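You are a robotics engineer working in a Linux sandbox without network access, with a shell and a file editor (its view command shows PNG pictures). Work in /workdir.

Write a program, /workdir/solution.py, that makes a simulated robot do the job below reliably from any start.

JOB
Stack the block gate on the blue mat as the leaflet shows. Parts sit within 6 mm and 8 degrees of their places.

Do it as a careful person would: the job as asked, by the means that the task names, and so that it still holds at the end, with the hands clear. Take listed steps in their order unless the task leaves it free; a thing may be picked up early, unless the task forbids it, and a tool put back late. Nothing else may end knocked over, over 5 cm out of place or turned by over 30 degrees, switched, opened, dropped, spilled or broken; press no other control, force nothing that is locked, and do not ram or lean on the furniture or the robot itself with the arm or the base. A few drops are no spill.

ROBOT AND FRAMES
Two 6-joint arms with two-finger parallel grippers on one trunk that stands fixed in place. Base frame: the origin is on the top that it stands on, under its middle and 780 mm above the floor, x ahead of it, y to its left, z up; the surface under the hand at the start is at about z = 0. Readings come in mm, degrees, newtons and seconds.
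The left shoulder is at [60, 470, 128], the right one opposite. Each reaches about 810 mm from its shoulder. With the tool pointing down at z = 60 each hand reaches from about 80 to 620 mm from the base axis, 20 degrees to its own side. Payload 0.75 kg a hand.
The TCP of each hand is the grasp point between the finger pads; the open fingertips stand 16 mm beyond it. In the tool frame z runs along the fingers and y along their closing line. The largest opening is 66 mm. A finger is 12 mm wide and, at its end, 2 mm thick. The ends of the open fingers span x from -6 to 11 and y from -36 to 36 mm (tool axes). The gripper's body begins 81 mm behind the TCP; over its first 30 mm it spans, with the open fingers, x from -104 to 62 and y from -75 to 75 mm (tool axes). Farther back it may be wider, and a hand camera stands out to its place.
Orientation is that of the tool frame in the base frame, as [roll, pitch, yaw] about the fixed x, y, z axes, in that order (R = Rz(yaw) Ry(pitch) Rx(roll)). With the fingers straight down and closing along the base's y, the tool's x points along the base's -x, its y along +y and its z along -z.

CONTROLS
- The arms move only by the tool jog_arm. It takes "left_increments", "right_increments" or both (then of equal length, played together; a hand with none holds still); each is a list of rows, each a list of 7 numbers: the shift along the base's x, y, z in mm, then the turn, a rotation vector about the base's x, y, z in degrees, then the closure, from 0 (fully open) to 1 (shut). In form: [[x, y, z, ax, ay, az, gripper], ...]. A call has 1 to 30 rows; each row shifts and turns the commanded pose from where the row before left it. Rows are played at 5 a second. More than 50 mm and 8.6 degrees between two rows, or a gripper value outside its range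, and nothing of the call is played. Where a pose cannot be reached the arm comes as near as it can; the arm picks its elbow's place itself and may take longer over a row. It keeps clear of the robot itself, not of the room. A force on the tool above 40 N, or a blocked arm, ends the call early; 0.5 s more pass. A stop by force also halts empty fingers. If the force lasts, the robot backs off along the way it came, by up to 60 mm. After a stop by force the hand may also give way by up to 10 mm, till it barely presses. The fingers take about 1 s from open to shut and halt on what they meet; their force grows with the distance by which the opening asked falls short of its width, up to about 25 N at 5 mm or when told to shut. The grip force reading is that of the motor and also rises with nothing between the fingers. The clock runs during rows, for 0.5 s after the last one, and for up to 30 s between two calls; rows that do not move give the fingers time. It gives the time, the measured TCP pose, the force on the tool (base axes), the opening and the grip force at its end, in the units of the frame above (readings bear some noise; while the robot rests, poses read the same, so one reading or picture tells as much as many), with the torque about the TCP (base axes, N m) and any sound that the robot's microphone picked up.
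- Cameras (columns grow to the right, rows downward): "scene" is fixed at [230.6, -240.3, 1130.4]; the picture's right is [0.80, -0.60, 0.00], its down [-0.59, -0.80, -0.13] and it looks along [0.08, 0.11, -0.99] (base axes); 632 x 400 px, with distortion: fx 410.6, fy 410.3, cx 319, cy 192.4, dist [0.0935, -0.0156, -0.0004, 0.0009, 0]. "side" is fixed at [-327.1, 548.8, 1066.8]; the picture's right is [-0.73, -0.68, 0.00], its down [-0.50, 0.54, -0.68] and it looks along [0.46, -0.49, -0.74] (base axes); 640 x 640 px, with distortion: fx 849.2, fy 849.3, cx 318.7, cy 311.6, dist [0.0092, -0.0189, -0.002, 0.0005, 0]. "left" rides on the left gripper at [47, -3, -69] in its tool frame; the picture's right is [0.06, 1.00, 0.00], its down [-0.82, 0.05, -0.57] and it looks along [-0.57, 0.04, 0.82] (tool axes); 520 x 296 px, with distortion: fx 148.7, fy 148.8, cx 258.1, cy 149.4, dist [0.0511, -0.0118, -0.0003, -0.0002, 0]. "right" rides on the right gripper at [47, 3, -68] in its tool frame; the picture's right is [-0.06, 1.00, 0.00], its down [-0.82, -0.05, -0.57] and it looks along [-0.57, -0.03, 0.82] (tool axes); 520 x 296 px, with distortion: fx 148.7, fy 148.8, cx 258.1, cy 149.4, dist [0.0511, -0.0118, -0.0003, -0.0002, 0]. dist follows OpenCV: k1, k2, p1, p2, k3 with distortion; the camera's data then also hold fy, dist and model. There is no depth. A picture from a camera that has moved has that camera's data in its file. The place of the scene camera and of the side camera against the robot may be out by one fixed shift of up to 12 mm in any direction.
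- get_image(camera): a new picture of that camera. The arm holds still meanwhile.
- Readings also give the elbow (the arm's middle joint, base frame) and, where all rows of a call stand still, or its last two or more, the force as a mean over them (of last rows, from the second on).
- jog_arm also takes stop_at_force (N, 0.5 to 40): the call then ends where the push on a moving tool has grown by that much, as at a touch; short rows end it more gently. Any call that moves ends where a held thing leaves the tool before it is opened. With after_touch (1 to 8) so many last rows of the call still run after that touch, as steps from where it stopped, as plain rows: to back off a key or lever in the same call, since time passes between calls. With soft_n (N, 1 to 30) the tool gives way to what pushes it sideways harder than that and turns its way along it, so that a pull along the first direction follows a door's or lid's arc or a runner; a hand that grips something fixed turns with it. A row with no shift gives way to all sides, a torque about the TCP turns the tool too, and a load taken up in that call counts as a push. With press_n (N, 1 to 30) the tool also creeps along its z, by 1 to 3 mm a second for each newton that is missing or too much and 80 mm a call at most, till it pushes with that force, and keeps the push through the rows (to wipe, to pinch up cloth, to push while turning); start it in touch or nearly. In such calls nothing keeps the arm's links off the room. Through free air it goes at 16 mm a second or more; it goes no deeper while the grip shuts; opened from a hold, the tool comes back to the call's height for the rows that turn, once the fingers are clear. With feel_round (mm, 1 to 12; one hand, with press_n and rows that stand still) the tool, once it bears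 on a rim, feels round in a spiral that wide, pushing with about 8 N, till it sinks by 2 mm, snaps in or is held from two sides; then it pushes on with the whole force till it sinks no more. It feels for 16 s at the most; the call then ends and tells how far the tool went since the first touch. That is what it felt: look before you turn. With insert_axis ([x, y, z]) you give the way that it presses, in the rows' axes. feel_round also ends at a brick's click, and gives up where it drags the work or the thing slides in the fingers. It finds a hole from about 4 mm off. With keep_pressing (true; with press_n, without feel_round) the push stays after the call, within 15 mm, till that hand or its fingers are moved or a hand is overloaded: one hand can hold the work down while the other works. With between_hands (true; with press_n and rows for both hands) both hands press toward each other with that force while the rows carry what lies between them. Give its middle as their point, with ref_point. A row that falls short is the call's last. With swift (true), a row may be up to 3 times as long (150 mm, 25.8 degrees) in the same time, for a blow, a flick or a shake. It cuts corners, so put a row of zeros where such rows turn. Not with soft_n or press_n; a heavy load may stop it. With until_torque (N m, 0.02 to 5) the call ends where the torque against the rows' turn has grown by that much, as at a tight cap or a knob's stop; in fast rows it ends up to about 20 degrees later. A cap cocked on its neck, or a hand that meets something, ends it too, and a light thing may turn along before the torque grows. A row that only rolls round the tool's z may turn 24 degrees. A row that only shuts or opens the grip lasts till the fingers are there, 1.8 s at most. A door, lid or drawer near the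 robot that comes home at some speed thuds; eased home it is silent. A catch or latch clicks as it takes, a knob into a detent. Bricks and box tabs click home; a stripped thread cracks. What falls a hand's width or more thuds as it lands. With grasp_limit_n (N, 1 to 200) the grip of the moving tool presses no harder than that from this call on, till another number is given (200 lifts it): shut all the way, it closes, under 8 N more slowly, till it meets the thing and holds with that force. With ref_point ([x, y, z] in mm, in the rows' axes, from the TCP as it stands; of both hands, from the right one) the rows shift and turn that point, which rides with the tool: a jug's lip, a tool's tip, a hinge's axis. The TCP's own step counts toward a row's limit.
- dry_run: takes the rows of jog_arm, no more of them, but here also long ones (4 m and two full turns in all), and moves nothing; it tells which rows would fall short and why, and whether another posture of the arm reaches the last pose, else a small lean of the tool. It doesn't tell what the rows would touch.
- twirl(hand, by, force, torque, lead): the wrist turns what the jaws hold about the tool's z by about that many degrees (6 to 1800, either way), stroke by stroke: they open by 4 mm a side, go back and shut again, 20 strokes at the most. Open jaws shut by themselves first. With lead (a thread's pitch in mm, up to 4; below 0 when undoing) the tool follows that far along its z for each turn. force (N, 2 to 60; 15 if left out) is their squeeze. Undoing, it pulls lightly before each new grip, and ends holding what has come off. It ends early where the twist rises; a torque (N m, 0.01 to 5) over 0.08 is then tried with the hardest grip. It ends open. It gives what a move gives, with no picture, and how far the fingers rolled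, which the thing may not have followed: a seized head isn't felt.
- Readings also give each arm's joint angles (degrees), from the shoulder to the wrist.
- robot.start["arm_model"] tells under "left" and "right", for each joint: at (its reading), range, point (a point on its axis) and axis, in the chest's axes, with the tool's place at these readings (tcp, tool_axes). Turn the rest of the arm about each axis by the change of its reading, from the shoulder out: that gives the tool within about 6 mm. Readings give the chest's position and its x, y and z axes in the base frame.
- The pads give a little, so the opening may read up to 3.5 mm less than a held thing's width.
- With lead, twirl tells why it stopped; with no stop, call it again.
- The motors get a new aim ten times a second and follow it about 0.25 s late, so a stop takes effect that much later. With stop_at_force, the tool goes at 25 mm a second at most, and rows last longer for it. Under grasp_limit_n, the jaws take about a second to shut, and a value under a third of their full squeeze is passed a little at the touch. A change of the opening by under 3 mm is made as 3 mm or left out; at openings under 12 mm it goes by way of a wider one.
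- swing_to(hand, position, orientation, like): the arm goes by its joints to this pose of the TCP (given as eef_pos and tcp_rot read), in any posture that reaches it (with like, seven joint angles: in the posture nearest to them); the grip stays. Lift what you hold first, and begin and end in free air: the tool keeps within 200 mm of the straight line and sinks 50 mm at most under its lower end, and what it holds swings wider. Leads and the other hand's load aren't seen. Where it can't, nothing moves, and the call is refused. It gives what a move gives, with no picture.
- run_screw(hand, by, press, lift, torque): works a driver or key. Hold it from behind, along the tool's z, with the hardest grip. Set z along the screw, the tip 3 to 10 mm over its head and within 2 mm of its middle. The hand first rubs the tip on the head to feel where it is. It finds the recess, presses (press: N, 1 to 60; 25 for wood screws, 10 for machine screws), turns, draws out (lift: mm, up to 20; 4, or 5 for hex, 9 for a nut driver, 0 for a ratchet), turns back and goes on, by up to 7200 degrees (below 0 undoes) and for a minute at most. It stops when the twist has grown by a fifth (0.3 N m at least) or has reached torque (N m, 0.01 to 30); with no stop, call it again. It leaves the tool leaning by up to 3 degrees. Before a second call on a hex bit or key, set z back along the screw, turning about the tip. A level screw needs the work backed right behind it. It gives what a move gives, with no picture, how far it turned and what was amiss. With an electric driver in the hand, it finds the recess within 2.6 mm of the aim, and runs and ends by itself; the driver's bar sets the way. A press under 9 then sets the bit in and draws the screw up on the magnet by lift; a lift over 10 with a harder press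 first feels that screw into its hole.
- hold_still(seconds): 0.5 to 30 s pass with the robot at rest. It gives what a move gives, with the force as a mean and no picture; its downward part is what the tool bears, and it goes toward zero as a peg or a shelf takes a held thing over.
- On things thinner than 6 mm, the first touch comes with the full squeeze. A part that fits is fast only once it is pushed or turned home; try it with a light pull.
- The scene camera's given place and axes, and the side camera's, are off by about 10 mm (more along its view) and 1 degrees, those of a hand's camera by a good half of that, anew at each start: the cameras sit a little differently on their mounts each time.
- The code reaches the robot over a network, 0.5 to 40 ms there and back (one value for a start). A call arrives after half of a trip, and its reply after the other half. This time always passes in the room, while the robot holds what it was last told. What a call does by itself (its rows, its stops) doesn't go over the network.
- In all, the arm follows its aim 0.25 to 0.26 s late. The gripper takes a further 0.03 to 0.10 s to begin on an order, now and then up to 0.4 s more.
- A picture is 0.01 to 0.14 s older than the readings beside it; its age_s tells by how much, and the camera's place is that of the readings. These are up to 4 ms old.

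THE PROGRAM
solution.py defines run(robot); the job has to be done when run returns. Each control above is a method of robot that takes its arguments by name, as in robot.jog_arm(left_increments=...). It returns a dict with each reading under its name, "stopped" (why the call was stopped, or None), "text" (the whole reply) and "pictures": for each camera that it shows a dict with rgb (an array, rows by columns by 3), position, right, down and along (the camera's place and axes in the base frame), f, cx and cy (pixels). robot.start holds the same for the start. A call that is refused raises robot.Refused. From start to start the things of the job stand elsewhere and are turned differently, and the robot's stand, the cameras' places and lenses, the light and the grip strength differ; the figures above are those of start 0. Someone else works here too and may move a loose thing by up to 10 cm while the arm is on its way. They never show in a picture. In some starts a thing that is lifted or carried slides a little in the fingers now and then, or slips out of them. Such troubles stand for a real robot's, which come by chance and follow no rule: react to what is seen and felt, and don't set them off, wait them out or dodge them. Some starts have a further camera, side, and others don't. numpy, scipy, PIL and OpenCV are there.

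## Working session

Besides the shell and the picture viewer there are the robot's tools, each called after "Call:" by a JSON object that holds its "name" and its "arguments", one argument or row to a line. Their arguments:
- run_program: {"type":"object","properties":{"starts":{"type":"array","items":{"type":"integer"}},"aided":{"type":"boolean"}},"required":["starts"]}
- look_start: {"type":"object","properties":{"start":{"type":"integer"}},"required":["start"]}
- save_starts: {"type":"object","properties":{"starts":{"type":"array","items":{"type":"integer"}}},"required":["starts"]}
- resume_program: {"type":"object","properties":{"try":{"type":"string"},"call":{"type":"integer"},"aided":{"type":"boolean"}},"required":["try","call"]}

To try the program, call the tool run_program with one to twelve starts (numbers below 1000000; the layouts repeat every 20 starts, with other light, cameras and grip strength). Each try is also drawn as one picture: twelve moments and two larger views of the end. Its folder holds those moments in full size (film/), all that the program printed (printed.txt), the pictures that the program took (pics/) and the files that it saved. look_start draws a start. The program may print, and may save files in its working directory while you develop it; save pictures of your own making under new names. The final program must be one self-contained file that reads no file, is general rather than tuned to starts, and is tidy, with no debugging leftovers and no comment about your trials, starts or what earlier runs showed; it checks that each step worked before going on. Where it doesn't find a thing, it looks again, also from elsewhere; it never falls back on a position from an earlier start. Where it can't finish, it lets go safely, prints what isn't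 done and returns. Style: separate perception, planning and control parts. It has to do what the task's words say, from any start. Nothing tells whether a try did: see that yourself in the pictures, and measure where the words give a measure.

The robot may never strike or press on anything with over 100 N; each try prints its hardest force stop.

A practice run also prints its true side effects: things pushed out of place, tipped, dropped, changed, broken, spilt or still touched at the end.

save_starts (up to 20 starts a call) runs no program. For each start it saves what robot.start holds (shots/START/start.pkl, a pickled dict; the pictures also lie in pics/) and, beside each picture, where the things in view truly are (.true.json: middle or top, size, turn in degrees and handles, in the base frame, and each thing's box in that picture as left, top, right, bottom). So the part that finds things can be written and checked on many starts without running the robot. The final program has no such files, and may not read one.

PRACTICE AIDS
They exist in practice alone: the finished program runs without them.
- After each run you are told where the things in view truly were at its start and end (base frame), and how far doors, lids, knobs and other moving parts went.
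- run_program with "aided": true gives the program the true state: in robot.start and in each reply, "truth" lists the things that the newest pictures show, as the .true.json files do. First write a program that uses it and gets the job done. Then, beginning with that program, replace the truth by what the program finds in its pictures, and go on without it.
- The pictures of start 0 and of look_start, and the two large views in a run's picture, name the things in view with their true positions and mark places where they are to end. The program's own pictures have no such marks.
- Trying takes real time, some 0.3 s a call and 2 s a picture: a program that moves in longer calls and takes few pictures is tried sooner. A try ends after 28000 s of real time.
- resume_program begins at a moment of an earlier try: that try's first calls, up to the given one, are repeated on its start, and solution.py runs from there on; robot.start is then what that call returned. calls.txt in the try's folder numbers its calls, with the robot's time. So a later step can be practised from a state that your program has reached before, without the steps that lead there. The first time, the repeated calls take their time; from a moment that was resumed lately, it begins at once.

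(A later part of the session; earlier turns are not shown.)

```bash
cd /workdir; sed -n 1,380p src/1_perception.py
```

```text
# ================================================================ perception

GAMMA = 2.2                         # edges are located in linear light
CHAMFER = 0.7                       # of the blocks' edges

# Red and orange share a tint; their hue tells them apart afterwards.
SHAPES = {"green": (CUBE,), "purple": (CUBE,), "blue": (UPRIGHT, LYING),
          "warm": (LYING, CUBE, UPRIGHT)}
REDDEST_ORANGE = 0.115


def ramp(value, width):
    return np.clip(value / width + 0.5, 0, 1)


def tint_maps(rgb):
    """For every pixel, how much it looks like each kind of block, and like the mat."""
    smooth = cv2.GaussianBlur(rgb, (0, 0), 0.5)
    bright = smooth.max(-1)
    red, green, blue = np.moveaxis(smooth / (bright[..., None] + 10), -1, 0)
    mat = (ramp(green - red - 0.1, 0.05) * ramp(blue - green - 0.08, 0.05)
           * ramp(bright - 55, 10) * ramp(0.5 - blue + green, 0.05))
    # Navy faces mirror the mat, yet stay bluer than it; mirroring red, they turn dusky.
    mat_blue = np.median((blue - green)[mat > 0.5]) if (mat > 0.5).sum() > 2000 else 0.36
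    dusky = ramp(blue - red - 0.15, 0.1) * ramp(65 - bright, 20)
    navy = (ramp(blue - green - np.clip(1.5 * (green - red), 0, mat_blue - 0.02) - 0.14, 0.1)
            * np.maximum(ramp(0.24 - red + green, 0.1), 0.6 * dusky) * ramp(bright - 18, 10))
    glare = ramp(0.1 - np.abs(red - green), 0.05) * ramp(blue - green, 0.06) * ramp(bright - 55, 16)
    return {
        "green": ramp(green - blue - 0.04, 0.2) * ramp(green - red - 0.25, 0.2),
        "purple": (ramp(red - green - 0.22, 0.2) * ramp(blue - green - 0.14, 0.12)
                   * ramp(0.44 - red + blue, 0.12)),
        "warm": ramp(red - blue - 0.38, 0.12) * ramp(red - green - 0.33, 0.12),
        "blue": np.maximum(navy, 0.8 * glare) * ramp(180 - bright, 40),
        "mat": mat,
    }


def sample(image, pixels):
    """The image's values at pixel positions of any shape; zero outside of it."""
    rows = pixels.reshape(len(pixels), -1, 2).astype(np.float32)
    if not rows.size:
        return np.zeros(pixels.shape[:-1] + image.shape[2:], np.float32)
    values = cv2.remap(image, rows, None, cv2.INTER_LINEAR)
    return values.reshape(pixels.shape[:-1] + image.shape[2:])


def hue_of(rgb, pixels):
    """Zero for pure red and one for yellow, whatever the glare."""
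    red, green, blue = np.median(sample(rgb, pixels), 0)
    return (green - blue) / max(red - blue, 1)


def outward_normals(pixels, ahead, middles):
    tangents = (ahead - pixels) / np.maximum(length(ahead - pixels), 1e-9)[..., None]
    normals = tangents[..., ::-1] * (1, -1)
    return normals * np.where(((pixels - middles) * normals).sum(-1) < 0, -1, 1)[..., None]


class Lens:
    def __init__(self, picture):
        self.focal = np.array([picture["f"], picture.get("fy", picture["f"])], float)
        self.centre = np.array([picture["cx"], picture["cy"]], float)
        self.distortion = np.array(picture.get("dist", np.zeros(5)), float)

    def project(self, camera, points):
        """Pixels of the points; those behind the camera land far outside the picture."""
        local = (points - camera[:3, 3]) @ camera[:3, :3]
        depth = np.maximum(local[..., 2], 0.1)
        x, y = local[..., 0] / depth, local[..., 1] / depth
        r2 = np.minimum(x * x + y * y, 4.5)
        k1, k2, p1, p2, k3 = self.distortion
        radial = 1 + r2 * (k1 + r2 * (k2 + r2 * k3))
        return self.centre + self.focal * np.stack(
            [x * radial + 2 * p1 * x * y + p2 * (r2 + 2 * x * x),
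             y * radial + 2 * p2 * x * y + p1 * (r2 + 2 * y * y)], -1)

    def point_at_height(self, camera, pixel, height):
        """Where the pixel's ray comes down to that height; None for a shallow ray."""
        flat = ((np.array(pixel, float) - self.centre) / self.focal).reshape(1, 1, 2)
        ray = camera[:3, :3] @ np.append(cv2.undistortPoints(flat, np.eye(3), self.distortion), 1)
        if ray[2] > -0.55 * length(ray) or camera[2, 3] < height + 40:
            return None
        return camera[:3, 3] + ray * (height - camera[2, 3]) / ray[2]

    def cube_size(self, camera, points):
        """How many pixels a cube's edge spans at these points."""
        return 30 * self.focal[0] / np.maximum((points - camera[:3, 3]) @ camera[:3, 2], 1)


def camera_pose(picture):
    axes = nearest_rotation([picture[key] for key in ("right", "down", "along")]).T
    return make_pose(picture["position"], axes)


def finger_edges(opening, near_backs, far_backs):
    """Points in the tool frame along each finger's rim, at these distances from its tip."""
    near = [(8.5 + 0.18 * back, opening / 2 + 0.5 * back, 16 - back) for back in near_backs]
    far = [(-1.8 - 0.36 * back, opening / 2 + 0.1 * back, 16 - back) for back in far_backs]
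    rim = np.array(near[::-1] + far)
    return np.array([rim, rim * (1, -1, 1)])


def find_mount(pictures, given, opening):
    """The camera's pose in the tool frame, from where the grey fingers appear; or None."""
    lens = Lens(pictures[0])
    images = [picture["rgb"].astype(np.float32) for picture in pictures]
    colourful = np.clip(np.ptp(images, axis=3).max(0), 35, 90)
    corners = finger_edges(opening, (0, 26), (0, 45))
    shares = np.linspace(0.1, 0.9, 9)[:, None, None, None]
    steps = np.diff(corners, axis=1)
    points = corners[:, :3] + shares * steps
    pixels = lens.project(given, points)
    normals = outward_normals(pixels, lens.project(given, points + 0.01 * steps),
                              pixels.mean(axis=(0, 2), keepdims=True)).reshape(-1, 2)
    points = points.reshape(-1, 3)

    shifts = lattice(*[np.arange(-24, 25, 2.0)] * 3)
    pixels = lens.project(given, points - shifts[:, None])
    contrast = sample(colourful, pixels + 3 * normals) - sample(colourful, pixels - 3 * normals)
    twist = np.append(shifts[contrast.sum(1).argmax()], np.zeros(3))
    spread = np.repeat([8, 0.5 * DEG], 3)
    for reach in (6, 4, 2):
        pixels = lens.project(nudged(given, twist), points)
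        offsets = np.arange(-reach - 1, reach + 1.1, 0.25)
        lines = pixels[:, None] + offsets[:, None] * normals[:, None]
        if reach > 2:
            profile = sample(colourful, lines)
            rise = profile[:, 8:] - profile[:, :-8]
        else:
            profiles = np.array([sample(image, lines) for image in images])
            rise = length(profiles[:, :, 8:] - profiles[:, :, :-8]).mean(0)
        found = rise.max(1) > 15
        edges = pixels + offsets[4:-4][rise.argmax(1), None] * normals

        def misfit(trial):
            across = ((lens.project(nudged(given, trial), points) - edges) * normals).sum(1)
            return np.append(across * found, trial / spread)

        twist = least_squares(misfit, twist, x_scale=spread, loss="soft_l1").x
    on_edge = found & (np.abs(misfit(twist)[:-6]) < 1)
    return nudged(given, twist) if on_edge.mean() > 0.8 else None


class View:
    """One hand picture, with the state of the arm when it was taken."""

    def __init__(self, picture, arm, joints, opening):
        self.arm, self.joints, self.lens = arm, joints, Lens(picture)
        self.rgb = picture["rgb"].astype(np.float32)
        self.light = self.rgb ** GAMMA
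        self.tints = tint_maps(self.rgb)
        fingers = np.zeros(self.rgb.shape[:2], np.uint8)
        for rim in finger_edges(opening, range(0, 50, 7), range(0, 80, 7)):
            rim = self.lens.project(arm.mount, rim)
            aside = np.sign(rim[0, 0] - self.lens.centre[0]) * np.array([1000, 0])
            shape = np.vstack([rim, rim[-1] + (0, 300), rim[-1] + aside + (0, 300), rim[0] + aside])
            cv2.fillPoly(fingers, [shape.round().astype(np.int32)], 1)
        self.whole = np.zeros(fingers.shape, np.float32)
        self.whole[3:-12, 3:-3] = 1
        self.unmasked = self.whole * (1 - cv2.dilate(fingers, np.ones((7, 7), np.uint8)))


@dataclass(eq=False)
class Block:
    tint: str
    half: tuple
    pose: np.ndarray            # in the base frame, or in the tool frame while it is held
    holder: object = None
    hue: float = 0.0
    hue_weight: float = 0.0
    in_sight: bool = False      # confirmed by the newest picture
    doubts: int = 0             # pictures in a row that failed to show it

    @property
    def colour(self):
        if self.tint != "warm":
            return self.tint
        return "red" if self.half == LYING and self.hue < REDDEST_ORANGE else "other"

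    @property
    def middle(self):
        return self.pose[:3, 3]

    @property
    def top(self):
        return round(self.pose[2, 3] + self.half[2])

    @property
    def foot(self):
        return round(self.pose[2, 3] - self.half[2])

    def covers(self, point, margin):
        local = (point - self.middle) @ self.pose[:3, :3]
        return (np.abs(local[:2]) < np.add(self.half[:2], margin)).all()

    def overlaps(self, other):
        inner = transform(self.pose, lattice(*[np.linspace(-1, 1, 5)] * 2, (0,)) * np.subtract(self.half, 3))
        return (self.foot < other.top and other.foot < self.top
                and any(other.covers(point, 0) for point in inner))

    def carries(self, other):
        return other.foot == self.top and self.covers(other.middle, max(other.half[:2]) - 4)


def floor_under(point, blocks):
    return max([0] + [block.top for block in blocks if block.covers(point, 8)])


def unit_box_edges():
    """Sample points on a box's edges, the edges' directions, and their two faces."""
    points, directions, faces = [], [], []
    for axis, first, second in itertools.product(range(3), (-1, 1), (-1, 1)):
        along, one, two = np.roll(np.eye(3), -axis, 0)
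        for share in np.linspace(-0.8, 0.8, 10):
            points.append(share * along + first * one + second * two)
            directions.append(along)
            faces.append([first * one, second * two])
    return np.array(points), np.array(directions), np.array(faces)


class Outline:
    """Sample points on those edges of some boxes that face a camera."""

    POINTS, DIRECTIONS, FACES = unit_box_edges()

    def __init__(self, lens, camera, poses, halves):
        poses, halves = np.array(poses), np.array(halves, float)
        axes, middles = poses[:, :3, :3].transpose(0, 2, 1), poses[:, None, :3, 3]
        local = self.POINTS * halves[:, None]
        to_eye = (camera[:3, 3] - middles) @ poses[:, :3, :3] - local
        facing = np.einsum("bsk,sfk->bsf", to_eye, self.FACES) / length(to_eye)[..., None]
        rim = (facing > 0).sum(-1) == 1
        cut = np.where(rim[..., None], np.abs(facing) > np.abs(facing[..., ::-1]), 0.5)
        points = (local - CHAMFER * np.einsum("bsf,sfk->bsk", cut, self.FACES)) @ axes + middles
        pixels = lens.project(camera, points)
        ahead = lens.project(camera, points + 0.01 * (self.DIRECTIONS * halves[:, None]) @ axes)
        size = lens.cube_size(camera, middles)
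        crease = (facing * size[..., None] > 3).all(-1)
        keep = (rim | crease) & (200 * length(ahead - pixels) > 4) & (size < 200)
        centres = lens.project(camera, middles)
        self.eye, self.poses, self.halves = camera[:3, 3], poses, halves
        self.owner = np.nonzero(keep)[0]
        self.points, self.pixels, self.rim = points[keep], pixels[keep], rim[keep]
        # Beside a face that shows as a sliver, its two edges are easily mixed up.
        self.sliver = (rim & (np.abs(facing.max(-1) * size - 2.2) < 1.3))[keep]
        self.normals = outward_normals(pixels, ahead, centres)[keep]
        self.centres = centres[self.owner, 0]
        self.inset = np.clip(0.07 * size[self.owner], 1.6, 3.5) * self.normals

    def crossings(self, points):
        """For each point and box: does its sight line cross the box, and before the point?"""
        axes = self.poses[:, :3, :3]
        origin = (self.eye - self.poses[:, None, :3, 3]) @ axes
        rays = (points - self.eye) @ axes + 1e-9
        grown = self.halves[:, None] + 1.0
        one, two = (-grown - origin) / rays, (grown - origin) / rays
        entry, leave = np.minimum(one, two).max(-1).T, np.maximum(one, two).min(-1).T
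        crosses = (entry < leave) & (leave > 0)
        crosses[np.arange(len(self.owner)), self.owner] = False
        return crosses, crosses & (entry < 1)

    def agreement(self, tint, chosen, shifts=np.zeros((1, 2))):
        """For each shift, how well the chosen points have the tint inside and not outside."""
        pixels = self.pixels[chosen] + shifts[:, None]
        core = sample(tint, pixels + 0.4 * (self.centres - self.pixels)[chosen])
        # The bright mat bleeds into dark faces, so the tint ends a little inside the rim.
        inside = sample(tint, pixels - self.inset[chosen] - 0.8 * self.normals[chosen])
        outside = sample(tint, pixels + self.inset[chosen] - 0.3 * self.normals[chosen])
        return inside * (1 - outside) * (0.5 + 0.5 * core)


@dataclass
class Verdict:
    """How well a picture bears out a block; all from 0 to 1."""
    share: float = 0            # of the rim, in view
    fill: float = 0             # of the inside, in the block's tint
    match: float = 0            # of the rim, where that tint ends
    snug: float = 0             # of the rim, right on an edge of the picture
    other: float = 0            # of the inside, plainly showing something else

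    @property
    def merit(self):
        return (self.fill + self.match + self.snug) / 3


def is_plain(eye, point):
    """Is a block at this point near and steep enough below the camera to be judged?"""
    distance = length(point - eye)
    return distance < 335 and eye[2] - point[2] > 0.55 * distance


class Sighting(Outline):
    """How the blocks of the map ought to look in a view, given a correction of the map."""

    def __init__(self, scene, view, correction):
        arm, self.view, self.blocks = view.arm, view, list(scene.blocks)
        self.columns = scene.columns(arm)
        tool, self.sensitivity = arm.chain.sensitivity(view.joints)
        self.hand = nudged(tool, self.sensitivity @ (arm.chain.errors + correction[self.columns]))
        self.camera = self.hand @ arm.mount
        self.size, self.first = len(correction), len(correction) - 6 * len(self.blocks)
        poses = [nudged(block.pose, twist) for block, twist
                 in zip(self.blocks, correction[self.first:].reshape(-1, 6))]
        poses = [self.hand @ pose if block.holder else pose
                 for block, pose in zip(self.blocks, poses)]
        super().__init__(view.lens, self.camera, poses, [block.half for block in self.blocks])
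        tints = np.array([block.tint for block in self.blocks])
        self.tint = tints[self.owner]
        self.held = np.array([bool(block.holder) for block in self.blocks])[self.owner]
        self.visible, crosses = self._sight_lines(self.points)
        self.stark = self.rim & ~(crosses & (self.tint[:, None] == tints)).any(1)
        self.cores = 0.65 * self.points + 0.35 * self.poses[self.owner, :3, 3]
        self.exposed = self.rim & self._sight_lines(self.cores)[0]

    def _sight_lines(self, points):
        """Which of these points the picture can show, and which boxes lie on their lines."""
        pixels = self.view.lens.project(self.camera, points)
        crosses, hides = self.crossings(points)
        in_picture = np.where(self.held, sample(self.view.whole, pixels),
                              sample(self.view.unmasked, pixels)) > 0.99
        return in_picture & ~hides.any(1) & (length(points - self.eye) < 420), crosses

    def jacobian(self, chosen, directions):
        """How far the chosen points move along these picture directions, by state."""
        points, owner, held = self.points[chosen], self.owner[chosen], self.held[chosen]
        moved = self.view.lens.project(self.camera, points[:, None] + 0.01 * np.eye(3))
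        slope = ((moved - self.pixels[chosen, None]) * directions[..., None, :]).sum(-1) / 0.01
        by_hand = np.hstack([slope, np.cross(points - self.hand[:3, 3], slope)])
        by_block = np.hstack([slope, np.cross(points - self.poses[owner, :3, 3], slope)])
        by_block[held] = by_block[held] @ np.kron(np.eye(2), self.hand[:3, :3])
        rows = np.zeros((len(points), self.size))
        rows[:, self.columns] = -(by_hand * ~held[:, None]) @ self.sensitivity
        np.put_along_axis(rows, self.first + 6 * owner[:, None] + np.arange(6), by_block, 1)
        return rows

    def tint_at(self, chosen, pixels):
        values = np.zeros(pixels.shape[:-1], np.float32)
        for name in SHAPES:
            own = self.tint[chosen] == name
            if own.any():
                values[own] = sample(self.view.tints[name], pixels[own])
        return values

    def find_edges(self, chosen, reach, any_outside=False):
        """Offsets from the chosen points to the picture's edges, and which were found."""
        offsets = np.arange(-np.ceil(reach.max()) - 2.5, np.ceil(reach.max()) + 2.6, 0.5)
        normals = self.normals[chosen, None]
        line = self.pixels[chosen, None] + offsets[:, None] * normals
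        tangents = normals[..., ::-1] * (1, -1)
        colours = sum(sample(self.view.light, line + side * tangents) for side in (-0.7, 0, 0.7)) / 3
        colours /= GAMMA * (colours.mean(1, keepdims=True) + 20 ** GAMMA) ** (1 - 1 / GAMMA)
        tint = self.tint_at(chosen, line)
        change = length(colours[:, 5:-3] - colours[:, 3:-5])
        inside, outside = tint[:, 1:-9], tint[:, 9:-1]
        before, at, after = change[:, :-2], change[:, 1:-1], change[:, 2:]
        fitting = np.where(self.stark[chosen, None], 1.1 - outside, outside)
        score = at * inside * np.maximum(fitting, 0.35 * any_outside)
        score *= (at >= before) & (at > after) & (np.abs(offsets[5:-5]) <= reach[:, None])
        best = np.arange(len(score)), score.argmax(1)
        bend = np.minimum(before[best] - 2 * at[best] + after[best], -1e-6)
        fine = np.clip(0.25 * (before[best] - after[best]) / bend, -0.25, 0.25)
        return offsets[5:-5][best[1]] + fine, score[best] > 4

    def verdict(self, block):
        own = self.owner == self.blocks.index(block)
        inner = own & self.exposed
        outer = inner & self.visible & self.stark
        if outer.sum() < 6:
            return Verdict()
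        cores = self.view.lens.project(self.camera, self.cores[inner])
        shown = {name: sample(tint, cores) for name, tint in self.view.tints.items()}
        # Glare can make any face look like a blue one.
        others = [shown[name] for name in shown if name not in (block.tint, "blue")]
        return Verdict(share=outer.sum() / (own & self.rim).sum(), fill=shown[block.tint].mean(),
                       match=self.agreement(self.view.tints[block.tint], outer).mean(),
                       snug=self.find_edges(outer, np.ones(outer.sum()), any_outside=True)[1].mean(),
                       other=np.max(others, 0).mean())

    def border(self, block):
```

```bash
cd /workdir; sed -n 380,720p src/1_perception.py; cat src/9_dev.py
```

```text
    def border(self, block):
        """The share of its rim with a dark line along it, as the mat's flat marks have."""
        own = (self.owner == self.blocks.index(block)) & self.rim & self.visible
        line = self.pixels[own, None] + np.arange(-4.5, 3.1, 0.5)[:, None] * self.normals[own, None]
        bright = sample(self.view.light, line).sum(-1)
        return (bright.min(1) < 0.7 * np.minimum(bright[:, 0], bright[:, -1])).mean()

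    def is_plain(self, block):
        return is_plain(self.eye, self.poses[self.blocks.index(block), :3, 3])


class Scene:
    """The map of the blocks and the arms' errors, kept as one Kalman filter."""

    FOUND = np.array([12, 12, 0, 0, 0, 12 * DEG])
    UNSETTLED = np.array([3, 3, 0, 0, 0, 4 * DEG])
    GRIPPED = np.array([2, 1, 2, 1 * DEG, 3 * DEG, 1 * DEG])
    SLIDING = np.array([2.5, 0.1, 2.5, 0.3 * DEG, 3 * DEG, 0.3 * DEG])

    def __init__(self, arms):
        self.arms, self.blocks = arms, []
        self.covariance = np.diag(np.tile(Chain.SPREAD, len(arms)) ** 2)
        self.last_hand = {}
        self.open_mat = []          # per wide view: where it saw bare mat
        self.last_loss = None       # where a block was last missed
        self.clues = []             # rated guesses that were too weak for the map

    def columns(self, thing):
        size = len(Chain.SPREAD)
        if thing in self.arms:
            return size * self.arms.index(thing) + np.arange(size)
        return size * len(self.arms) + 6 * self.blocks.index(thing) + np.arange(6)

    def add(self, block, spread):
        self.blocks.append(block)
        self.covariance = block_diag(self.covariance, np.diag(spread ** 2))

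    def remove(self, block):
        columns = self.columns(block)
        self.covariance = np.delete(np.delete(self.covariance, columns, 0), columns, 1)
        self.blocks.remove(block)

    def loosen(self, columns, spread):
        self.covariance[columns, columns] += spread ** 2

    def resting(self, *but):
        return [block for block in self.blocks if not block.holder and block not in but]

    def held_by(self, arm):
        return next((block for block in self.blocks if block.holder is arm), None)

    def is_loaded(self, block):
        return any(block.carries(other) for other in self.resting(block))

    def note_grasp(self, arm, block, pose_in_hand, half):
        self.remove(block)
        block.pose, block.half, block.holder = pose_in_hand, half, arm
        self.add(block, self.GRIPPED)

    def note_release(self, block, pose):
        self.remove(block)
        block.pose, block.holder = pose, None
        self.add(block, self.UNSETTLED)

    def note_loss(self, block):
        self.last_loss = (block.holder.pose() if block.holder else block.pose)[:3, 3]
        self.remove(block)

    def doubt(self, block):
        """Note that a block was not found where it should be; in the end it counts as gone."""
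        block.doubts += 1
        if block.doubts > 2 and block in self.blocks:
            self.note_loss(block)

    def take_in(self, view):
        """Correct the map by a picture: refine what it shows, drop what is gone, add what is new."""
        self._let_drift(view)
        if self.blocks:
            self._update(view)
        self._discover(view)
        if self.blocks:
            self._confirm(Sighting(self, view, np.zeros(len(self.covariance))))
        if not self.held_by(view.arm):
            mat = (view.tints["mat"] * view.unmasked > 0.5).astype(np.uint8)
            self.open_mat.append((view.arm, view.joints, view.lens, cv2.erode(mat, None)))

    def unproven(self, points):
        """Which of these points no picture has shown to be empty air over the mat."""
        unproven = np.ones(len(points), bool)
        for arm, joints, lens, mat in self.open_mat[::-1]:
            if not unproven.any():
                break
            camera = arm.chain.actual(joints) @ arm.mount
            if length(camera[:2, 3] - points[0, :2]) < 300:
                unproven[unproven] = sample(mat, lens.project(camera, points[unproven])) == 0
        return unproven

    def _let_drift(self, view):
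        arm = view.arm
        hand = arm.chain.nominal(view.joints)[0]
        way = twist_between(self.last_hand.get(arm, hand), hand)
        self.last_hand[arm] = hand
        kept = np.exp(-(length(way[:3]) + 100 * length(way[3:]) + 2) / 200)
        columns = self.columns(arm)[-6:]
        arm.chain.errors[-6:] *= kept
        self.covariance[columns] *= kept
        self.covariance[:, columns] *= kept
        self.loosen(columns, Chain.DRIFT * np.sqrt(1 - kept ** 2))
        if self.held_by(arm):
            self.loosen(self.columns(self.held_by(arm)), self.SLIDING)

    def _posterior(self, information, evidence):
        gain = np.eye(len(information)) + self.covariance @ information
        return np.linalg.solve(gain, self.covariance @ evidence)

    def _first_guess(self, view, blocks):
        """A rough correction, from the picture shift that fits the outlines best."""
        size = len(self.covariance)
        sighting = Sighting(self, view, np.zeros(size))
        usable = sighting.visible & sighting.stark & np.isin(
            sighting.owner, [self.blocks.index(block) for block in blocks])
        information, evidence = np.zeros((size, size)), np.zeros(size)
        for group in (usable & sighting.held, usable & ~sighting.held):
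            if group.sum() < 12:
                continue
            rows = np.array([sighting.jacobian(group, axis) for axis in np.eye(2)]).mean(1)
            spread = np.sqrt(((rows @ self.covariance) * rows).sum(1)) + 0.5
            shifts = lattice(*[np.arange(-reach, reach + 1.0) for reach
                               in np.minimum(np.ceil(3.5 * spread), 35)])
            score = -0.5 * length(shifts / spread) ** 2
            for name in SHAPES:
                own = group & (sighting.tint == name)
                if own.any():
                    score += 3 * sighting.agreement(view.tints[name], own, shifts).sum(1)
            information += rows.T @ rows / 1.5 ** 2
            evidence += rows.T @ shifts[score.argmax()] / 1.5 ** 2
        return self._posterior(information, evidence)

    def _fit(self, view, blocks, close=False):
        """The correction that lays these blocks' outlines on the picture's edges."""
        correction = np.zeros(len(self.covariance)) if close else self._first_guess(view, blocks)
        information = np.zeros_like(self.covariance)
        owners = [self.blocks.index(block) for block in blocks]
        for widest in (3, 2, 2, 1.5) if close else (8, 6, 4, 3, 2, 1.5):
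            sighting = Sighting(self, view, correction)
            chosen = sighting.visible & ~sighting.sliver & np.isin(sighting.owner, owners)
            if widest > 2:
                chosen &= sighting.stark
            if not chosen.any():
                continue
            rows = sighting.jacobian(chosen, sighting.normals[chosen])
            spread = np.sqrt(np.abs(((rows @ self.covariance) * rows).sum(1)))
            reach = np.minimum(3 * spread + 1.5, widest)
            offsets, found = sighting.find_edges(chosen, reach)
            wanted = offsets + rows @ correction
            for _ in range(3):
                weights = found / (1 + ((wanted - rows @ correction) / (0.35 * reach)) ** 2)
                information = rows.T @ (rows * weights[:, None])
                correction = self._posterior(information, rows.T @ (weights * wanted))
        return correction, information

    def _commit(self, correction, information):
        for arm in self.arms:
            arm.chain.errors += correction[self.columns(arm)]
        for block in self.blocks:
            block.pose = nudged(block.pose, correction[self.columns(block)])
        covariance = self._posterior(information, np.eye(len(information)))
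        self.covariance = (covariance + covariance.T) / 2

    def _update(self, view):
        """Fit the blocks that look as expected together, then each of the others alone."""
        sighting = Sighting(self, view, self._fit(view, self.blocks)[0])
        verdicts = {block: sighting.verdict(block) for block in self.resting()}
        doubted = [block for block, verdict in verdicts.items() if verdict.share > 0.15 and (
            verdict.merit < 0.6 or verdict.merit < 0.82 and not self.is_loaded(block))]
        trusted = [block for block in self.blocks if block not in doubted]
        if trusted:
            self._commit(*self._fit(view, trusted))
        for block in sorted(doubted, key=lambda block: -block.top):
            if verdicts[block].share > 0.35 and sighting.is_plain(block) and not self.is_loaded(block):
                self._review(view, block)

    def _review(self, view, block):
        """Follow a doubted block if it was shifted, and drop it if it is gone or another shape."""
        sighting = Sighting(self, view, np.zeros(len(self.covariance)))
        verdict, kept = sighting.verdict(block), self.covariance
        for spread, gain in ((0 * self.FOUND, -0.05), (self.FOUND, 0.1)):
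            self.covariance = kept.copy()
            self.loosen(self.columns(block), spread)
            correction, information = self._fit(view, [block])
            refit = Sighting(self, view, correction).verdict(block)
            if refit.share > 0.35 and refit.merit > max(0.82, verdict.merit + gain):
                self._commit(correction, information)
                return
        self.covariance = kept
        if verdict.share <= 0.35:
            return
        if verdict.merit > 0.45:
            self._try_rival(sighting, block, max(0.77, verdict.merit + 0.1))
        elif verdict.other > 0.35:
            self.note_loss(block)
        else:
            self.doubt(block)

    def _try_rival(self, sighting, block, least_merit):
        """Replace the block if another shape or place explains its pixels that well."""
        view, kept = sighting.view, (list(self.blocks), self.covariance)
        self.remove(block)
        seed = view.lens.project(sighting.camera, block.middle)
        if not self._admit(view, sighting.camera, block.tint, seed, least_merit):
            self.blocks, self.covariance = kept

    def _confirm(self, sighting):
        for block in self.blocks:
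            verdict = sighting.verdict(block)
            block.in_sight = verdict.share > 0.25 and verdict.merit > 0.55 and verdict.snug > 0.5
            if block.in_sight:
                block.doubts = 0
            if block.tint == "warm" and verdict.share > 0.6 and verdict.merit > 0.75 and not block.holder:
                top = transform(block.pose, lattice((-0.5, 0, 0.5), (-0.5, 0, 0.5), (1,)) * block.half)
                hue = hue_of(sighting.view.rgb, sighting.view.lens.project(sighting.camera, top))
                block.hue_weight += 1
                block.hue += (hue - block.hue) / block.hue_weight

    def _discover(self, view):
        """Add a block for each patch of colour that one explains and the map does not."""
        for name in SHAPES:
            tried = np.zeros(view.whole.shape, np.uint8)
            for _ in range(14):
                camera = view.arm.chain.actual(view.joints) @ view.arm.mount
                seed = find_seed(view.lens, camera, self._unexplained(view, camera, name), tried)
                if seed is None:
                    break
                self._admit(view, camera, name, seed, 0.77)

    def _unexplained(self, view, camera, name):
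        """The tint map without the fingers and the known blocks."""
        known = np.zeros(view.whole.shape, np.uint8)
        for block in self.blocks:
            pose = view.arm.chain.actual(view.joints) @ block.pose if block.holder else block.pose
            corners = transform(pose, lattice((-1, 1), (-1, 1), (-1, 1)) * block.half)
            in_front = view.lens.cube_size(camera, corners).max() < 400
            if block.tint == name and in_front:
                hull = cv2.convexHull(view.lens.project(camera, corners).round().astype(np.int32))
                cv2.fillConvexPoly(known, hull, 1)
        return view.tints[name] * view.unmasked * (1 - cv2.dilate(known, None))

    def _guesses(self, view, camera, name, seed):
        """The few blocks that fit the seed best, on the mat or on other blocks."""
        tint, others, rated = self._unexplained(view, camera, name), self.resting(), []
        hue = hue_of(view.rgb, seed + lattice((-2, 0, 2), (-2, 0, 2)))
        shapes = (LYING, UPRIGHT) if name == "warm" and hue < REDDEST_ORANGE else SHAPES[name]
        for half, floor in itertools.product(shapes, {0, *(block.top for block in others)}):
            start = view.lens.point_at_height(camera, seed, floor + half[2])
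            if start is None or floor and not any(
                    block.top == floor and block.covers(start, 25) for block in others):
                continue
            score, pose = match_box(view.lens, camera, tint, half, start)
            if score > 0.45 and floor_under(pose[:3, 3], others) == floor:
                rated.append((score, Block(name, half, pose, hue=hue)))
        return [block for _, block in sorted(rated, key=lambda pair: -pair[0])[:3]]

    def _admit(self, view, camera, name, seed, least_merit):
        """Add the block that the picture bears out best at the seed, if any; tell if so."""
        trials = [self._try_out(view, block) for block in self._guesses(view, camera, name, seed)]
        trials = [(verdict, *rest) for verdict, *rest in trials
                  if verdict.share > 0.4 and verdict.fill > 0.85 and verdict.merit > 0.6]
        if not trials:
            return False
        verdict, border, block, fit = max(trials, key=lambda trial: trial[0].merit)
        if border > 0.8:
            return False
        fitted = replace(block, pose=nudged(block.pose, fit[0][-6:]))
        whole = verdict.share > (0.82 if name == "blue" or block.colour == "red" else 0.6)
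        if verdict.merit < least_merit or not whole or any(map(fitted.overlaps, self.resting())):
            self.clues.append((verdict.merit, fitted))
            return False
        self.add(block, self.FOUND)
        self._commit(*fit)
        return True

    def _try_out(self, view, block):
        """The verdict on a guessed block, its border, the block and its fit."""
        self.add(block, self.FOUND)
        fit = self._fit(view, [block], close=True)
        sighting = Sighting(self, view, fit[0])
        self.remove(block)
        return sighting.verdict(block), sighting.border(block), block, fit


def find_seed(lens, camera, fresh, tried):
    """The middle of the thickest untried patch that is thick enough for a block."""
    thickness = cv2.distanceTransform((fresh > 0.5).astype(np.uint8), cv2.DIST_L2, 5)
    while True:
        _, radius, _, pixel = cv2.minMaxLoc(thickness * (1 - tried))
        if radius < 4:
            return None
        cv2.circle(tried, pixel, int(1.6 * radius), 1, -1)
        point = lens.point_at_height(camera, pixel, 15)
        if point is not None and is_plain(camera[:3, 3], point):
            if radius > 0.36 * lens.cube_size(camera, point):
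                return pixel


def match_box(lens, camera, tint, half, middle):
    """Search the place and yaw near the middle at which a resting box fits the tint best."""
    period = np.pi if half == LYING else np.pi / 2
    yaws = np.arange(0, period, 11.25 * DEG)
    for reach in (0.7, 0.2):
        poses = [level_pose(middle, yaw) for yaw in yaws]
        outline = Outline(lens, camera, poses, [half] * len(poses))
        if not outline.rim.any():
            return 0, poses[0]
        shifts = lattice(*[np.linspace(-reach, reach, 15) * lens.cube_size(camera, middle)] * 2)
        members = outline.owner[outline.rim, None] == np.arange(len(poses))
        scores = outline.agreement(tint, outline.rim, shifts) @ members / np.maximum(members.sum(0), 1)
        shift, turn = np.unravel_index(scores.argmax(), scores.shape)
        middle = lens.point_at_height(camera, lens.project(camera, middle) + shifts[shift], middle[2])
        if middle is None:
            return 0, poses[0]
        pose = level_pose(middle, yaws[turn])
        yaws = yaws[turn] + np.linspace(-10, 10, 5) * DEG
    return scores.max(), pose




# ---------------------------------------------------------------- development log
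import pickle as _pickle, time as _time, traceback as _tb
_LOG = []; _EV = []; _run = run; _B = []
class _Rec:
    def __init__(s, robot):
        s.r = robot; s.start = robot.start; s.Refused = robot.Refused
        _LOG.append(('start', {}, {k: v for k, v in robot.start.items() if k != 'pictures'}))
    def __getattr__(s, n):
        f = getattr(s.r, n)
        def g(**k):
            try: r = f(**k)
            except s.Refused as e:
                _LOG.append((n, k, {'refused': str(e)})); raise
            d = {a: b for a, b in r.items() if a != 'text' or r.get('stopped')}
            if r.get('pictures'): d['pictures'] = {c: {a: b for a, b in p.items() if a != 'rgb'} for c, p in r['pictures'].items()}
            for p in (r.get('pictures') or {}).values(): _PIC[id(p['rgb'])] = len(_LOG)
            _LOG.append((n, k, d)); return r
        return g
def _wrap(cls, name, after):
    f = getattr(cls, name)
    def g(self, *a, **k):
        r = f(self, *a, **k); _EV.append((len(_LOG), name, after(self, *a, **k))); return r
    setattr(cls, name, g)
_wrap(Scene, 'take_in', lambda s, v: dict(side=v.arm.side, hand=v.arm.chain.actual(v.joints), blocks=[(b.colour, b.half, b.pose.copy(), bool(b.holder), b.in_sight, b.hue) for b in s.blocks]))
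_wrap(Arm, 'move', lambda s, *g, **k: dict(side=s.side, goal=g[-1], hand=s.pose(), q=s.joints, aim=s.aim, dir=s.direction.copy(), trim=s.trim.copy(), k=k))
_wrap(Scene, 'note_release', lambda s, b, p: dict(pose=p, colour=b.colour))
_wrap(Scene, 'note_loss', lambda s, b: dict(at=s.last_loss, colour=b.colour, held=bool(b.holder)))
_wrap(Builder, 'pick', lambda s, m: dict(side=m.arm.side, cost=m.cost, risk=m.risk, opening=m.opening, slot=m.slot and m.slot.place, grip=m.grip, frame=s.gate.frame))
_TR = []
def _pre(cls, name, before):
    f = getattr(cls, name)
    def g(self, *a, **k):
        _TR.append((name, len(_LOG), before(self, *a, **k))); return f(self, *a, **k)
    setattr(cls, name, g)
_PIC = {}
_vi = View.__init__
def _view_init(s, picture, arm, joints, opening):
    _vi(s, picture, arm, joints, opening); s._rec = (_PIC[id(picture['rgb'])], arm.side, joints.copy(), opening)
View.__init__ = _view_init
_pre(Scene, 'take_in', lambda s, v: v._rec)
_pre(Scene, 'note_grasp', lambda s, arm, b, p, h: (arm.side, b.tint, p.copy(), h))
_pre(Scene, 'note_release', lambda s, b, p: (b.holder.side, b.holder.joints.copy(), p[2, 3]))
_pre(Scene, 'note_loss', lambda s, b: b.holder and b.holder.side)
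def run(robot):
    try: _run(_Rec(robot))
    except Exception: print(_tb.format_exc()[-900:])
    finally: _pickle.dump((_LOG, _EV, _TR), open('log.pkl', 'wb'))
```

```bash
cd /workdir; cat tmp/fake.py; cat tmp/x_pick.py tmp/x_h.py tmp/x_4.py
```

```text
import sys,pickle,time,os
sys.path.insert(0,'/workdir/tmp')
exec(compile(''.join(open('/workdir/src/'+f).read() for f in('0_base.py','1_perception.py','2_planning.py','3_control.py')),'/workdir/tmp/all.py','exec'))
open('/workdir/tmp/all.py','w').write(''.join(open('/workdir/src/'+f).read() for f in('0_base.py','1_perception.py','2_planning.py','3_control.py')))
from truth import truth
np.set_printoptions(suppress=True,linewidth=200,precision=1)
COL=dict(green=(20,130,30),purple=(150,30,105),blue=(16,16,75),red=(200,22,15),orange=(235,80,25),peg=(220,190,30))
class B:pass
class Fake:
    class Refused(Exception):pass
    def __init__(s,seed,slip=0,move=0,slide=0):
        s.rng=np.random.default_rng(seed);st=pickle.load(open(f'/workdir/shots/{seed%20}/start.pkl','rb'));s.st=st;s.t=0;s.n=0;s.pics=0;s.slip=slip;s.mv=move;s.slide=slide;s.notes=[]
        s.b=[]
        for t in truth(seed%20):
            b=B();n=t['name']
            if not any(c in n for c in COL):continue
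            b.colour=[c for c in COL if c in n][0];b.half=UPRIGHT if b.colour in('blue','peg') else LYING if 'long' in n else CUBE
            b.pose=level_pose(t['centre'],t['yaw']*DEG+(np.pi/2 if b.half==LYING else 0));b.by=None;s.b.append(b)
        s.anchor=min((b for b in s.b if b.colour=='green'),key=lambda b:abs(b.pose[1,3])).pose.copy()
        s.a={}
        for side in('left','right'):
            a=B();a.c=Chain(st,side);a.c.errors=s.rng.normal(size=24)*Chain.SPREAD*.6;a.c.errors[-6:]=0;a.q=np.array(st[side+'_joint angles'])[Chain.MOVING]*DEG;a.qc=a.q.copy();a.aim=a.c.nominal(a.q)[0];a.w=66.;a.g=0
            p=st['pictures'][side];a.p=p;a.m0=np.linalg.inv(a.aim)@make_pose(p['position'],nearest_rotation([p['right'],p['down'],p['along']]).T);a.m=nudged(a.m0,s.rng.normal(size=6)*[4,4,5,.006,.006,.006])
            a.n=Chain(st,side);a.n.limits[0,2]=.1;a.k=s.rng.uniform(.8,1.2,6);s.a[side]=a
        s.start=dict(st,**s.reply())
    def reply(s,stopped=None):
        r=dict(stopped=stopped,t=s.t)
        for k,a in s.a.items():
            T=a.c.nominal(a.q)[0];r[k+'_eef_pos']=T[:3,3].round(1).tolist();r[k+'_tcp_rot']=Rotation.from_matrix(T[:3,:3]).as_euler('xyz',degrees=True).round(1).tolist()
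            r[k+'_joint angles']=np.insert(a.q/DEG,2,0).round(1).tolist();r[k+'_grip_width']=a.w;r[k+'_contact_force']=[0,0,4]
        return r
    def world(s,b):return b.by.c.actual(b.by.q)@b.pose if b.by else b.pose
    def rest(s,*but):return [Block('green',b.half,b.pose) for b in s.b if not b.by and b not in but]
    def step(s,a):
        a.qc=a.n.solve(a.aim,a.qc);lev=length(a.aim[:2,3]-a.c.shoulder[:2])
        lo=np.array([-.15,-(.9+.007*(lev-340)).clip(.4),-1,-.17,-.2,-.15])*a.k*DEG;hi=np.array([.15,-.2,-.15,.17,.2,.15])*a.k[::-1]*DEG
        qc=np.round(a.qc/(.088*DEG))*.088*DEG;a.q=np.clip(a.q,qc-hi,qc-lo)
    def drop(s,b,far):
        T=s.world(b);b.by=None
        for _ in range(99):
            h=LYING if b.colour=='blue' else b.half;p=T[:3,3]+s.rng.normal(size=3)*far;p[2]=h[2];far+=1
            P=level_pose(p,s.rng.uniform(0,3.14))
            if clearance(transform(P,box_points(h)),s.rest(b))>1:break
        b.pose,b.half=P,h
    def dry_run(s,**k):return dict(text='every row is in reach')
    def jog_arm(s,stop_at_force=None,**k):
        s.n+=1;(key,rows),=k.items();a=s.a[key.split('_')[0]];assert 1<=len(rows)<=30;s.t+=.5
        for r in rows:
            assert all(type(x) in(int,float) for x in r),r
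            r=np.array(r,float);assert length(r[:3])<=50 and length(r[3:6])<=8.6 and 0<=r[6]<=1,r
            a.aim=nudged(a.aim,np.r_[r[:3],r[3:6]*DEG]);s.step(a);s.t+=.2;H=a.c.actual(a.q);held=next((b for b in s.b if b.by is a),None)
            w=66*(1-r[6])
            if held and w>31:
                T=s.world(held);held.by=None;ax=np.abs(T[2,:3]).argmax();half=UPRIGHT if held.half[ax]==30 else LYING if 30 in held.half else CUBE
                y=T[:3,np.argmax(held.half)] if half==LYING else T[:3,(ax+1)%3]
                fl=floor_under(T[:3,3],[x for x in s.rest(held) if x.top<T[2,3]]);gap=T[2,3]-half[2]-fl
                if abs(gap+1)>3 or abs(T[2,ax])<.995:s.notes.append('release gap %.1f tilt %.0f'%(gap,np.arccos(abs(T[2,ax]))/DEG))
                held.half=half;held.pose=level_pose((*T[:2,3],fl+half[2]),np.arctan2(y[1],y[0])-np.pi/2);held=None
            elif not held and w<30<a.w:
                for b in s.b:
                    L=np.linalg.inv(H)@b.pose
                    if not b.by and (np.abs((PINCH-L[:3,3])@L[:3,:3])<np.array(b.half)).all():
                        if abs(L[1,3])>3:s.notes.append('grip off %.1f'%L[1,3])
                        b.pose=squeezed(L);b.by=a;held=b;break
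            a.w=29. if held else w
            if held and s.world(held)[2,3]>50:
                if s.rng.random()<s.slide:held.pose=shifted(held.pose,(s.rng.normal()*2,0,3));s.notes.append('slide')
                if s.rng.random()<s.slip:s.notes.append('slip '+held.colour);s.drop(held,20);a.w=0;return s.reply('the thing left the tool')
            o=B();o.mount=a.m;c=clearance(transform(H,hand_points(o,max(a.w,30))),[x for x in s.rest() if length(x.middle-H[:3,3])<200])
            if c<-1.5:
                s.notes.append('%s %.1f at %s'%('touch' if stop_at_force else 'HAND HIT',c,H[:3,3]))
                if stop_at_force:a.aim=raised(a.aim,8);s.step(a);return s.reply('touch')
            if held:
                c=clearance(transform(s.world(held),box_points(held.half)),[x for x in s.rest() if length(x.middle-H[:3,3])<120])
                if c<-3:
                    s.notes.append('%s %.1f at %s'%('btouch' if stop_at_force else 'BLOCK HIT',c,H[:3,3]))
                    if stop_at_force:a.aim=raised(a.aim,4);s.step(a);return s.reply('touch')
            if s.mv and s.pics>14 and not held and H[2,3]<125:
                for b in s.b:
                    if b.colour not in('peg','orange') and length(b.pose[:2,3]-H[:2,3])<15 and abs(b.pose[1,3])>125 and s.mv and s.rng.random()<.3:
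                        h=b.half;s.drop(b,45);b.half=h;b.pose[2,3]=h[2];s.mv-=1;s.notes.append('moved '+b.colour)
        return s.reply()
    def swing_to(s,hand,position,orientation,like):
        a=s.a[hand];a.aim=make_pose(position,Rotation.from_euler('xyz',orientation,degrees=True).as_matrix());s.step(a);s.t+=1;s.n+=1;return s.reply()
    def get_image(s,camera):
        s.pics+=1;s.n+=1;a=s.a[camera];H=a.c.actual(a.q);C=H@a.m;L=Lens(a.p);im=np.empty((888,1560,3),np.uint8);im[:]=(65,135,200)
        def poly(X,c,cam=C):
            X=np.vstack([np.linspace(X[i],X[(i+1)%len(X)],4) for i in range(len(X))])
            if ((X-cam[:3,3])@cam[:3,2]).min()>8:cv2.fillPoly(im,[((L.project(cam,X)*3+1)*16).round().clip(-1e5,1e5).astype(np.int32)],c,shift=4)
        def box(b):
            T=s.world(b);e=(C[:3,3]-T[:3,3])@T[:3,:3];h=np.array(b.half)-.45
            for ax in range(3):
                if abs(e[ax])>h[ax]:
                    X=np.roll(np.array([[1,-1,-1],[1,1,-1],[1,1,1],[1,-1,1.]])*[np.sign(e[ax]),1,1],ax,1)*h;n=T[:3,ax]*np.sign(e[ax])
                    poly(transform(T,X),tuple((np.array(COL[b.colour])*(.58+.42*n[2]+.12*n[0])).tolist()))
        key=lambda b:(s.world(b)[2,3]-b.half[2])*100-length(s.world(b)[:3,3]-C[:3,3])
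        for b in sorted([b for b in s.b if not b.by],key=key):box(b)
        for rim in finger_edges(a.w,range(0,52,7),range(0,80,7)):
            u=L.project(a.m,rim);sd=np.sign(u[0,0]-260)*np.array([1000,0]);u=np.vstack([u,u[-1]+(0,300),u[-1]+sd+(0,300),u[0]+sd]);cv2.fillPoly(im,[((u*3+1)*16).astype(np.int32)],(14,14,16),shift=4)
        for b in s.b:
            if b.by is a:box(b)
        im=cv2.resize(im,(520,296),interpolation=cv2.INTER_AREA);im=cv2.GaussianBlur((im/255.).astype(np.float32)**2.2,(0,0),.6)**(1/2.2)*255
        G=a.c.nominal(a.q)[0]@a.m0;s.last=(im+s.rng.normal(size=im.shape)*1.5).clip(0,255).astype(np.uint8)
        return dict(pictures={camera:dict(a.p,rgb=s.last,position=G[:3,3].tolist(),right=G[:3,0].tolist(),down=G[:3,1].tolist(),along=G[:3,2].tolist())})
    def score(s):
        g=min((b for b in s.b if b.colour=='green'),key=lambda b:length(b.pose[:3,3]-s.anchor[:3,3]));F=level_pose(g.pose[:3,3]*(1,1,0),wrapped(yaw_of(g.pose),np.pi/2))
        return np.array([min(length(b.pose[:3,3]-transform(F,np.array([0,o,z]))) for b in s.b if b.colour==c) for c,h,z,os_ in LEAFLET for o in os_])
if __name__=='__main__':
    exec(os.environ.get('X',''))
    kw=eval('dict(%s)'%sys.argv[1])
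    for seed in map(int,sys.argv[2:]):
        f=Fake(seed,**kw);t=time.time();run(f);print(seed,'sim %.0f'%f.t,'calls',f.n,'pics',f.pics,'wall %.0f'%(time.time()-t),'err %.1f'%f.score().max(),'; '.join(f.notes)[:330],flush=True)
_p=Builder.pick
def pick(s,m):
    print("pick",m.arm.side,m.block.colour,m.block.middle,"->",m.goal[:3,3],m.slot and m.slot.place,"cost %.0f"%m.cost,m.opening,'t %.0f'%s.robot.t,flush=True)
    _p(s,m)
Builder.pick=pick
_l=Builder.look
def look(s,arm):
    _l(s,arm);b=s.scene.held_by(arm);f=s.robot
    if b:
        t=next(x for x in f.b if x.by);tw=twist_between(t.pose,b.pose);S=Sighting(s.scene,View(arm.picture(),arm,arm.joints,arm.opening),np.zeros(len(s.scene.covariance)));V=S.verdict(b)
        if b.colour=='red':print(f.n,b.colour,'est',b.pose[:3,3],'true',t.pose[:3,3],'rot',wrapped(tw[3:],np.pi/2)/DEG,'merit %.2f'%V.merit,'world',(arm.pose()@b.pose)[:3,3],f.world(t)[:3,3]);IM.append(f.last[:,130:390,::-1]);cv2.imwrite('tmp/a.png',np.hstack(IM[:6]))
IM=[]
Builder.look=look
_m=Arm.move
def mv(s,*g,**k):
    q=s.joints
    try:_m(s,*g,**k)
    except Setback:
        print(s.side,q/DEG,'->',s.joints/DEG,'want',s.chain.posture(g[-1])/DEG,s.pose()[:3,3],g[-1][:3,3]);raise
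Arm.move=mv
```

```bash
cd /workdir; export OMP_NUM_THREADS=1 OPENBLAS_NUM_THREADS=1; cat tmp/ed.py; X="$(cat tmp/x_4.py)" timeout 60 python3 tmp/fake.py "" 4 2>&1 | head -8; python3 - <<'E'
import pickle,numpy as np
for s in range(20):
    st=pickle.load(open(f'shots/{s}/start.pkl','rb'))
    print(s,*[ (np.round(st[a+'_eef_pos']).tolist(), st[a+'_joint angles'][3]) for a in ('left','right')])
E
```

```text
class Ed:
    def __init__(s,f): s.f='/workdir/'+f; s.s=open(s.f).read()
    def rep(s,a,b):
        assert s.s.count(a)==1,(s.s.count(a),a)
        s.s=s.s.replace(a,b); return s
    def between(s,a,z,b):
        assert s.s.count(a)==1,(s.s.count(a),a)
        i=s.s.index(a);j=s.s.index(z,i); s.s=s.s[:i]+b+s.s[j:]; return s
    def save(s): open(s.f,'w').write(s.s)
right [ 63.7  59.1   6.8   0.1 121.8  63.6] -> [ 19.5  44.3   6.8  34.4 121.8   9.6] want [ 30.7 -18.9 110.5   0.   88.4  -0. ] [ 491.4 -216.2  314.7] [ 282.6 -338.5  223. ]
Trying again: the hand did not get where it was sent
right [ 17.5  41.5   6.8  40.4 121.8  11.8] -> [ 19.8  44.3   6.8  33.7 121.8   9.3] want [ 30.7 -18.9 110.5   0.   88.4  -0. ] [ 491.1 -215.   313.8] [ 282.6 -338.5  223. ]
Trying again: the hand did not get where it was sent
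right [ 18.   41.5   6.8  39.4 121.8  11.6] -> [ 19.8  44.3   6.8  33.7 121.8   9.3] want [ 30.7 -18.9 110.5   0.   88.4  -0. ] [ 491.1 -215.   313.8] [ 282.6 -338.5  223. ]
Trying again: the hand did not get where it was sent
right [ 18.   41.5   6.8  39.4 121.8  11.6] -> [ 19.8  44.3   6.8  33.7 121.8   9.3] want [ 30.7 -18.9 110.5   0.   88.4  -0. ] [ 491.1 -215.   313.8] [ 282.6 -338.5  223. ]
Trying again: the hand did not get where it was sent
0 ([348.0, 349.0, 281.0], 88.7) ([392.0, -615.0, 211.0], 91.2)
1 ([280.0, 217.0, 313.0], 76.0) ([393.0, -612.0, 207.0], 91.8)
2 ([328.0, 258.0, 221.0], 94.7) ([376.0, -650.0, 217.0], 90.0)
3 ([341.0, 242.0, 265.0], 81.3) ([350.0, -49.0, 219.0], 36.6)
4 ([327.0, 261.0, 271.0], 85.4) ([289.0, -5.0, 220.0], 31.2)
5 ([349.0, 230.0, 251.0], 81.0) ([341.0, -88.0, 219.0], 56.4)
6 ([298.0, 294.0, 313.0], 84.2) ([348.0, -55.0, 219.0], 40.6)
7 ([396.0, 308.0, 221.0], 87.7) ([346.0, -69.0, 219.0], 47.9)
8 ([363.0, 205.0, 220.0], 80.3) ([348.0, -57.0, 219.0], 41.6)
9 ([338.0, 246.0, 261.0], 83.4) ([285.0, -46.0, 244.0], 46.7)
10 ([297.0, 192.0, 284.0], 75.8) ([350.0, -42.0, 218.0], 31.8)
11 ([336.0, 248.0, 221.0], 92.0) ([349.0, -54.0, 218.0], 40.1)
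12 ([424.0, 332.0, 220.0], 83.6) ([346.0, -68.0, 219.0], 48.0)
13 ([333.0, 253.0, 257.0], 86.1) ([389.0, -622.0, 207.0], 91.8)
14 ([314.0, 277.0, 309.0], 80.7) ([390.0, -621.0, 212.0], 91.0)
15 ([346.0, 234.0, 256.0], 81.1) ([352.0, -30.0, 218.0], 14.5)
16 ([370.0, 258.0, 221.0], 87.1) ([349.0, -54.0, 218.0], 39.9)
17 ([319.0, 271.0, 307.0], 79.5) ([346.0, -66.0, 219.0], 46.8)
18 ([299.0, 293.0, 309.0], 85.0) ([285.0, -44.0, 266.0], 36.5)
19 ([302.0, 290.0, 312.0], 83.5) ([384.0, -634.0, 207.0], 91.8)
```

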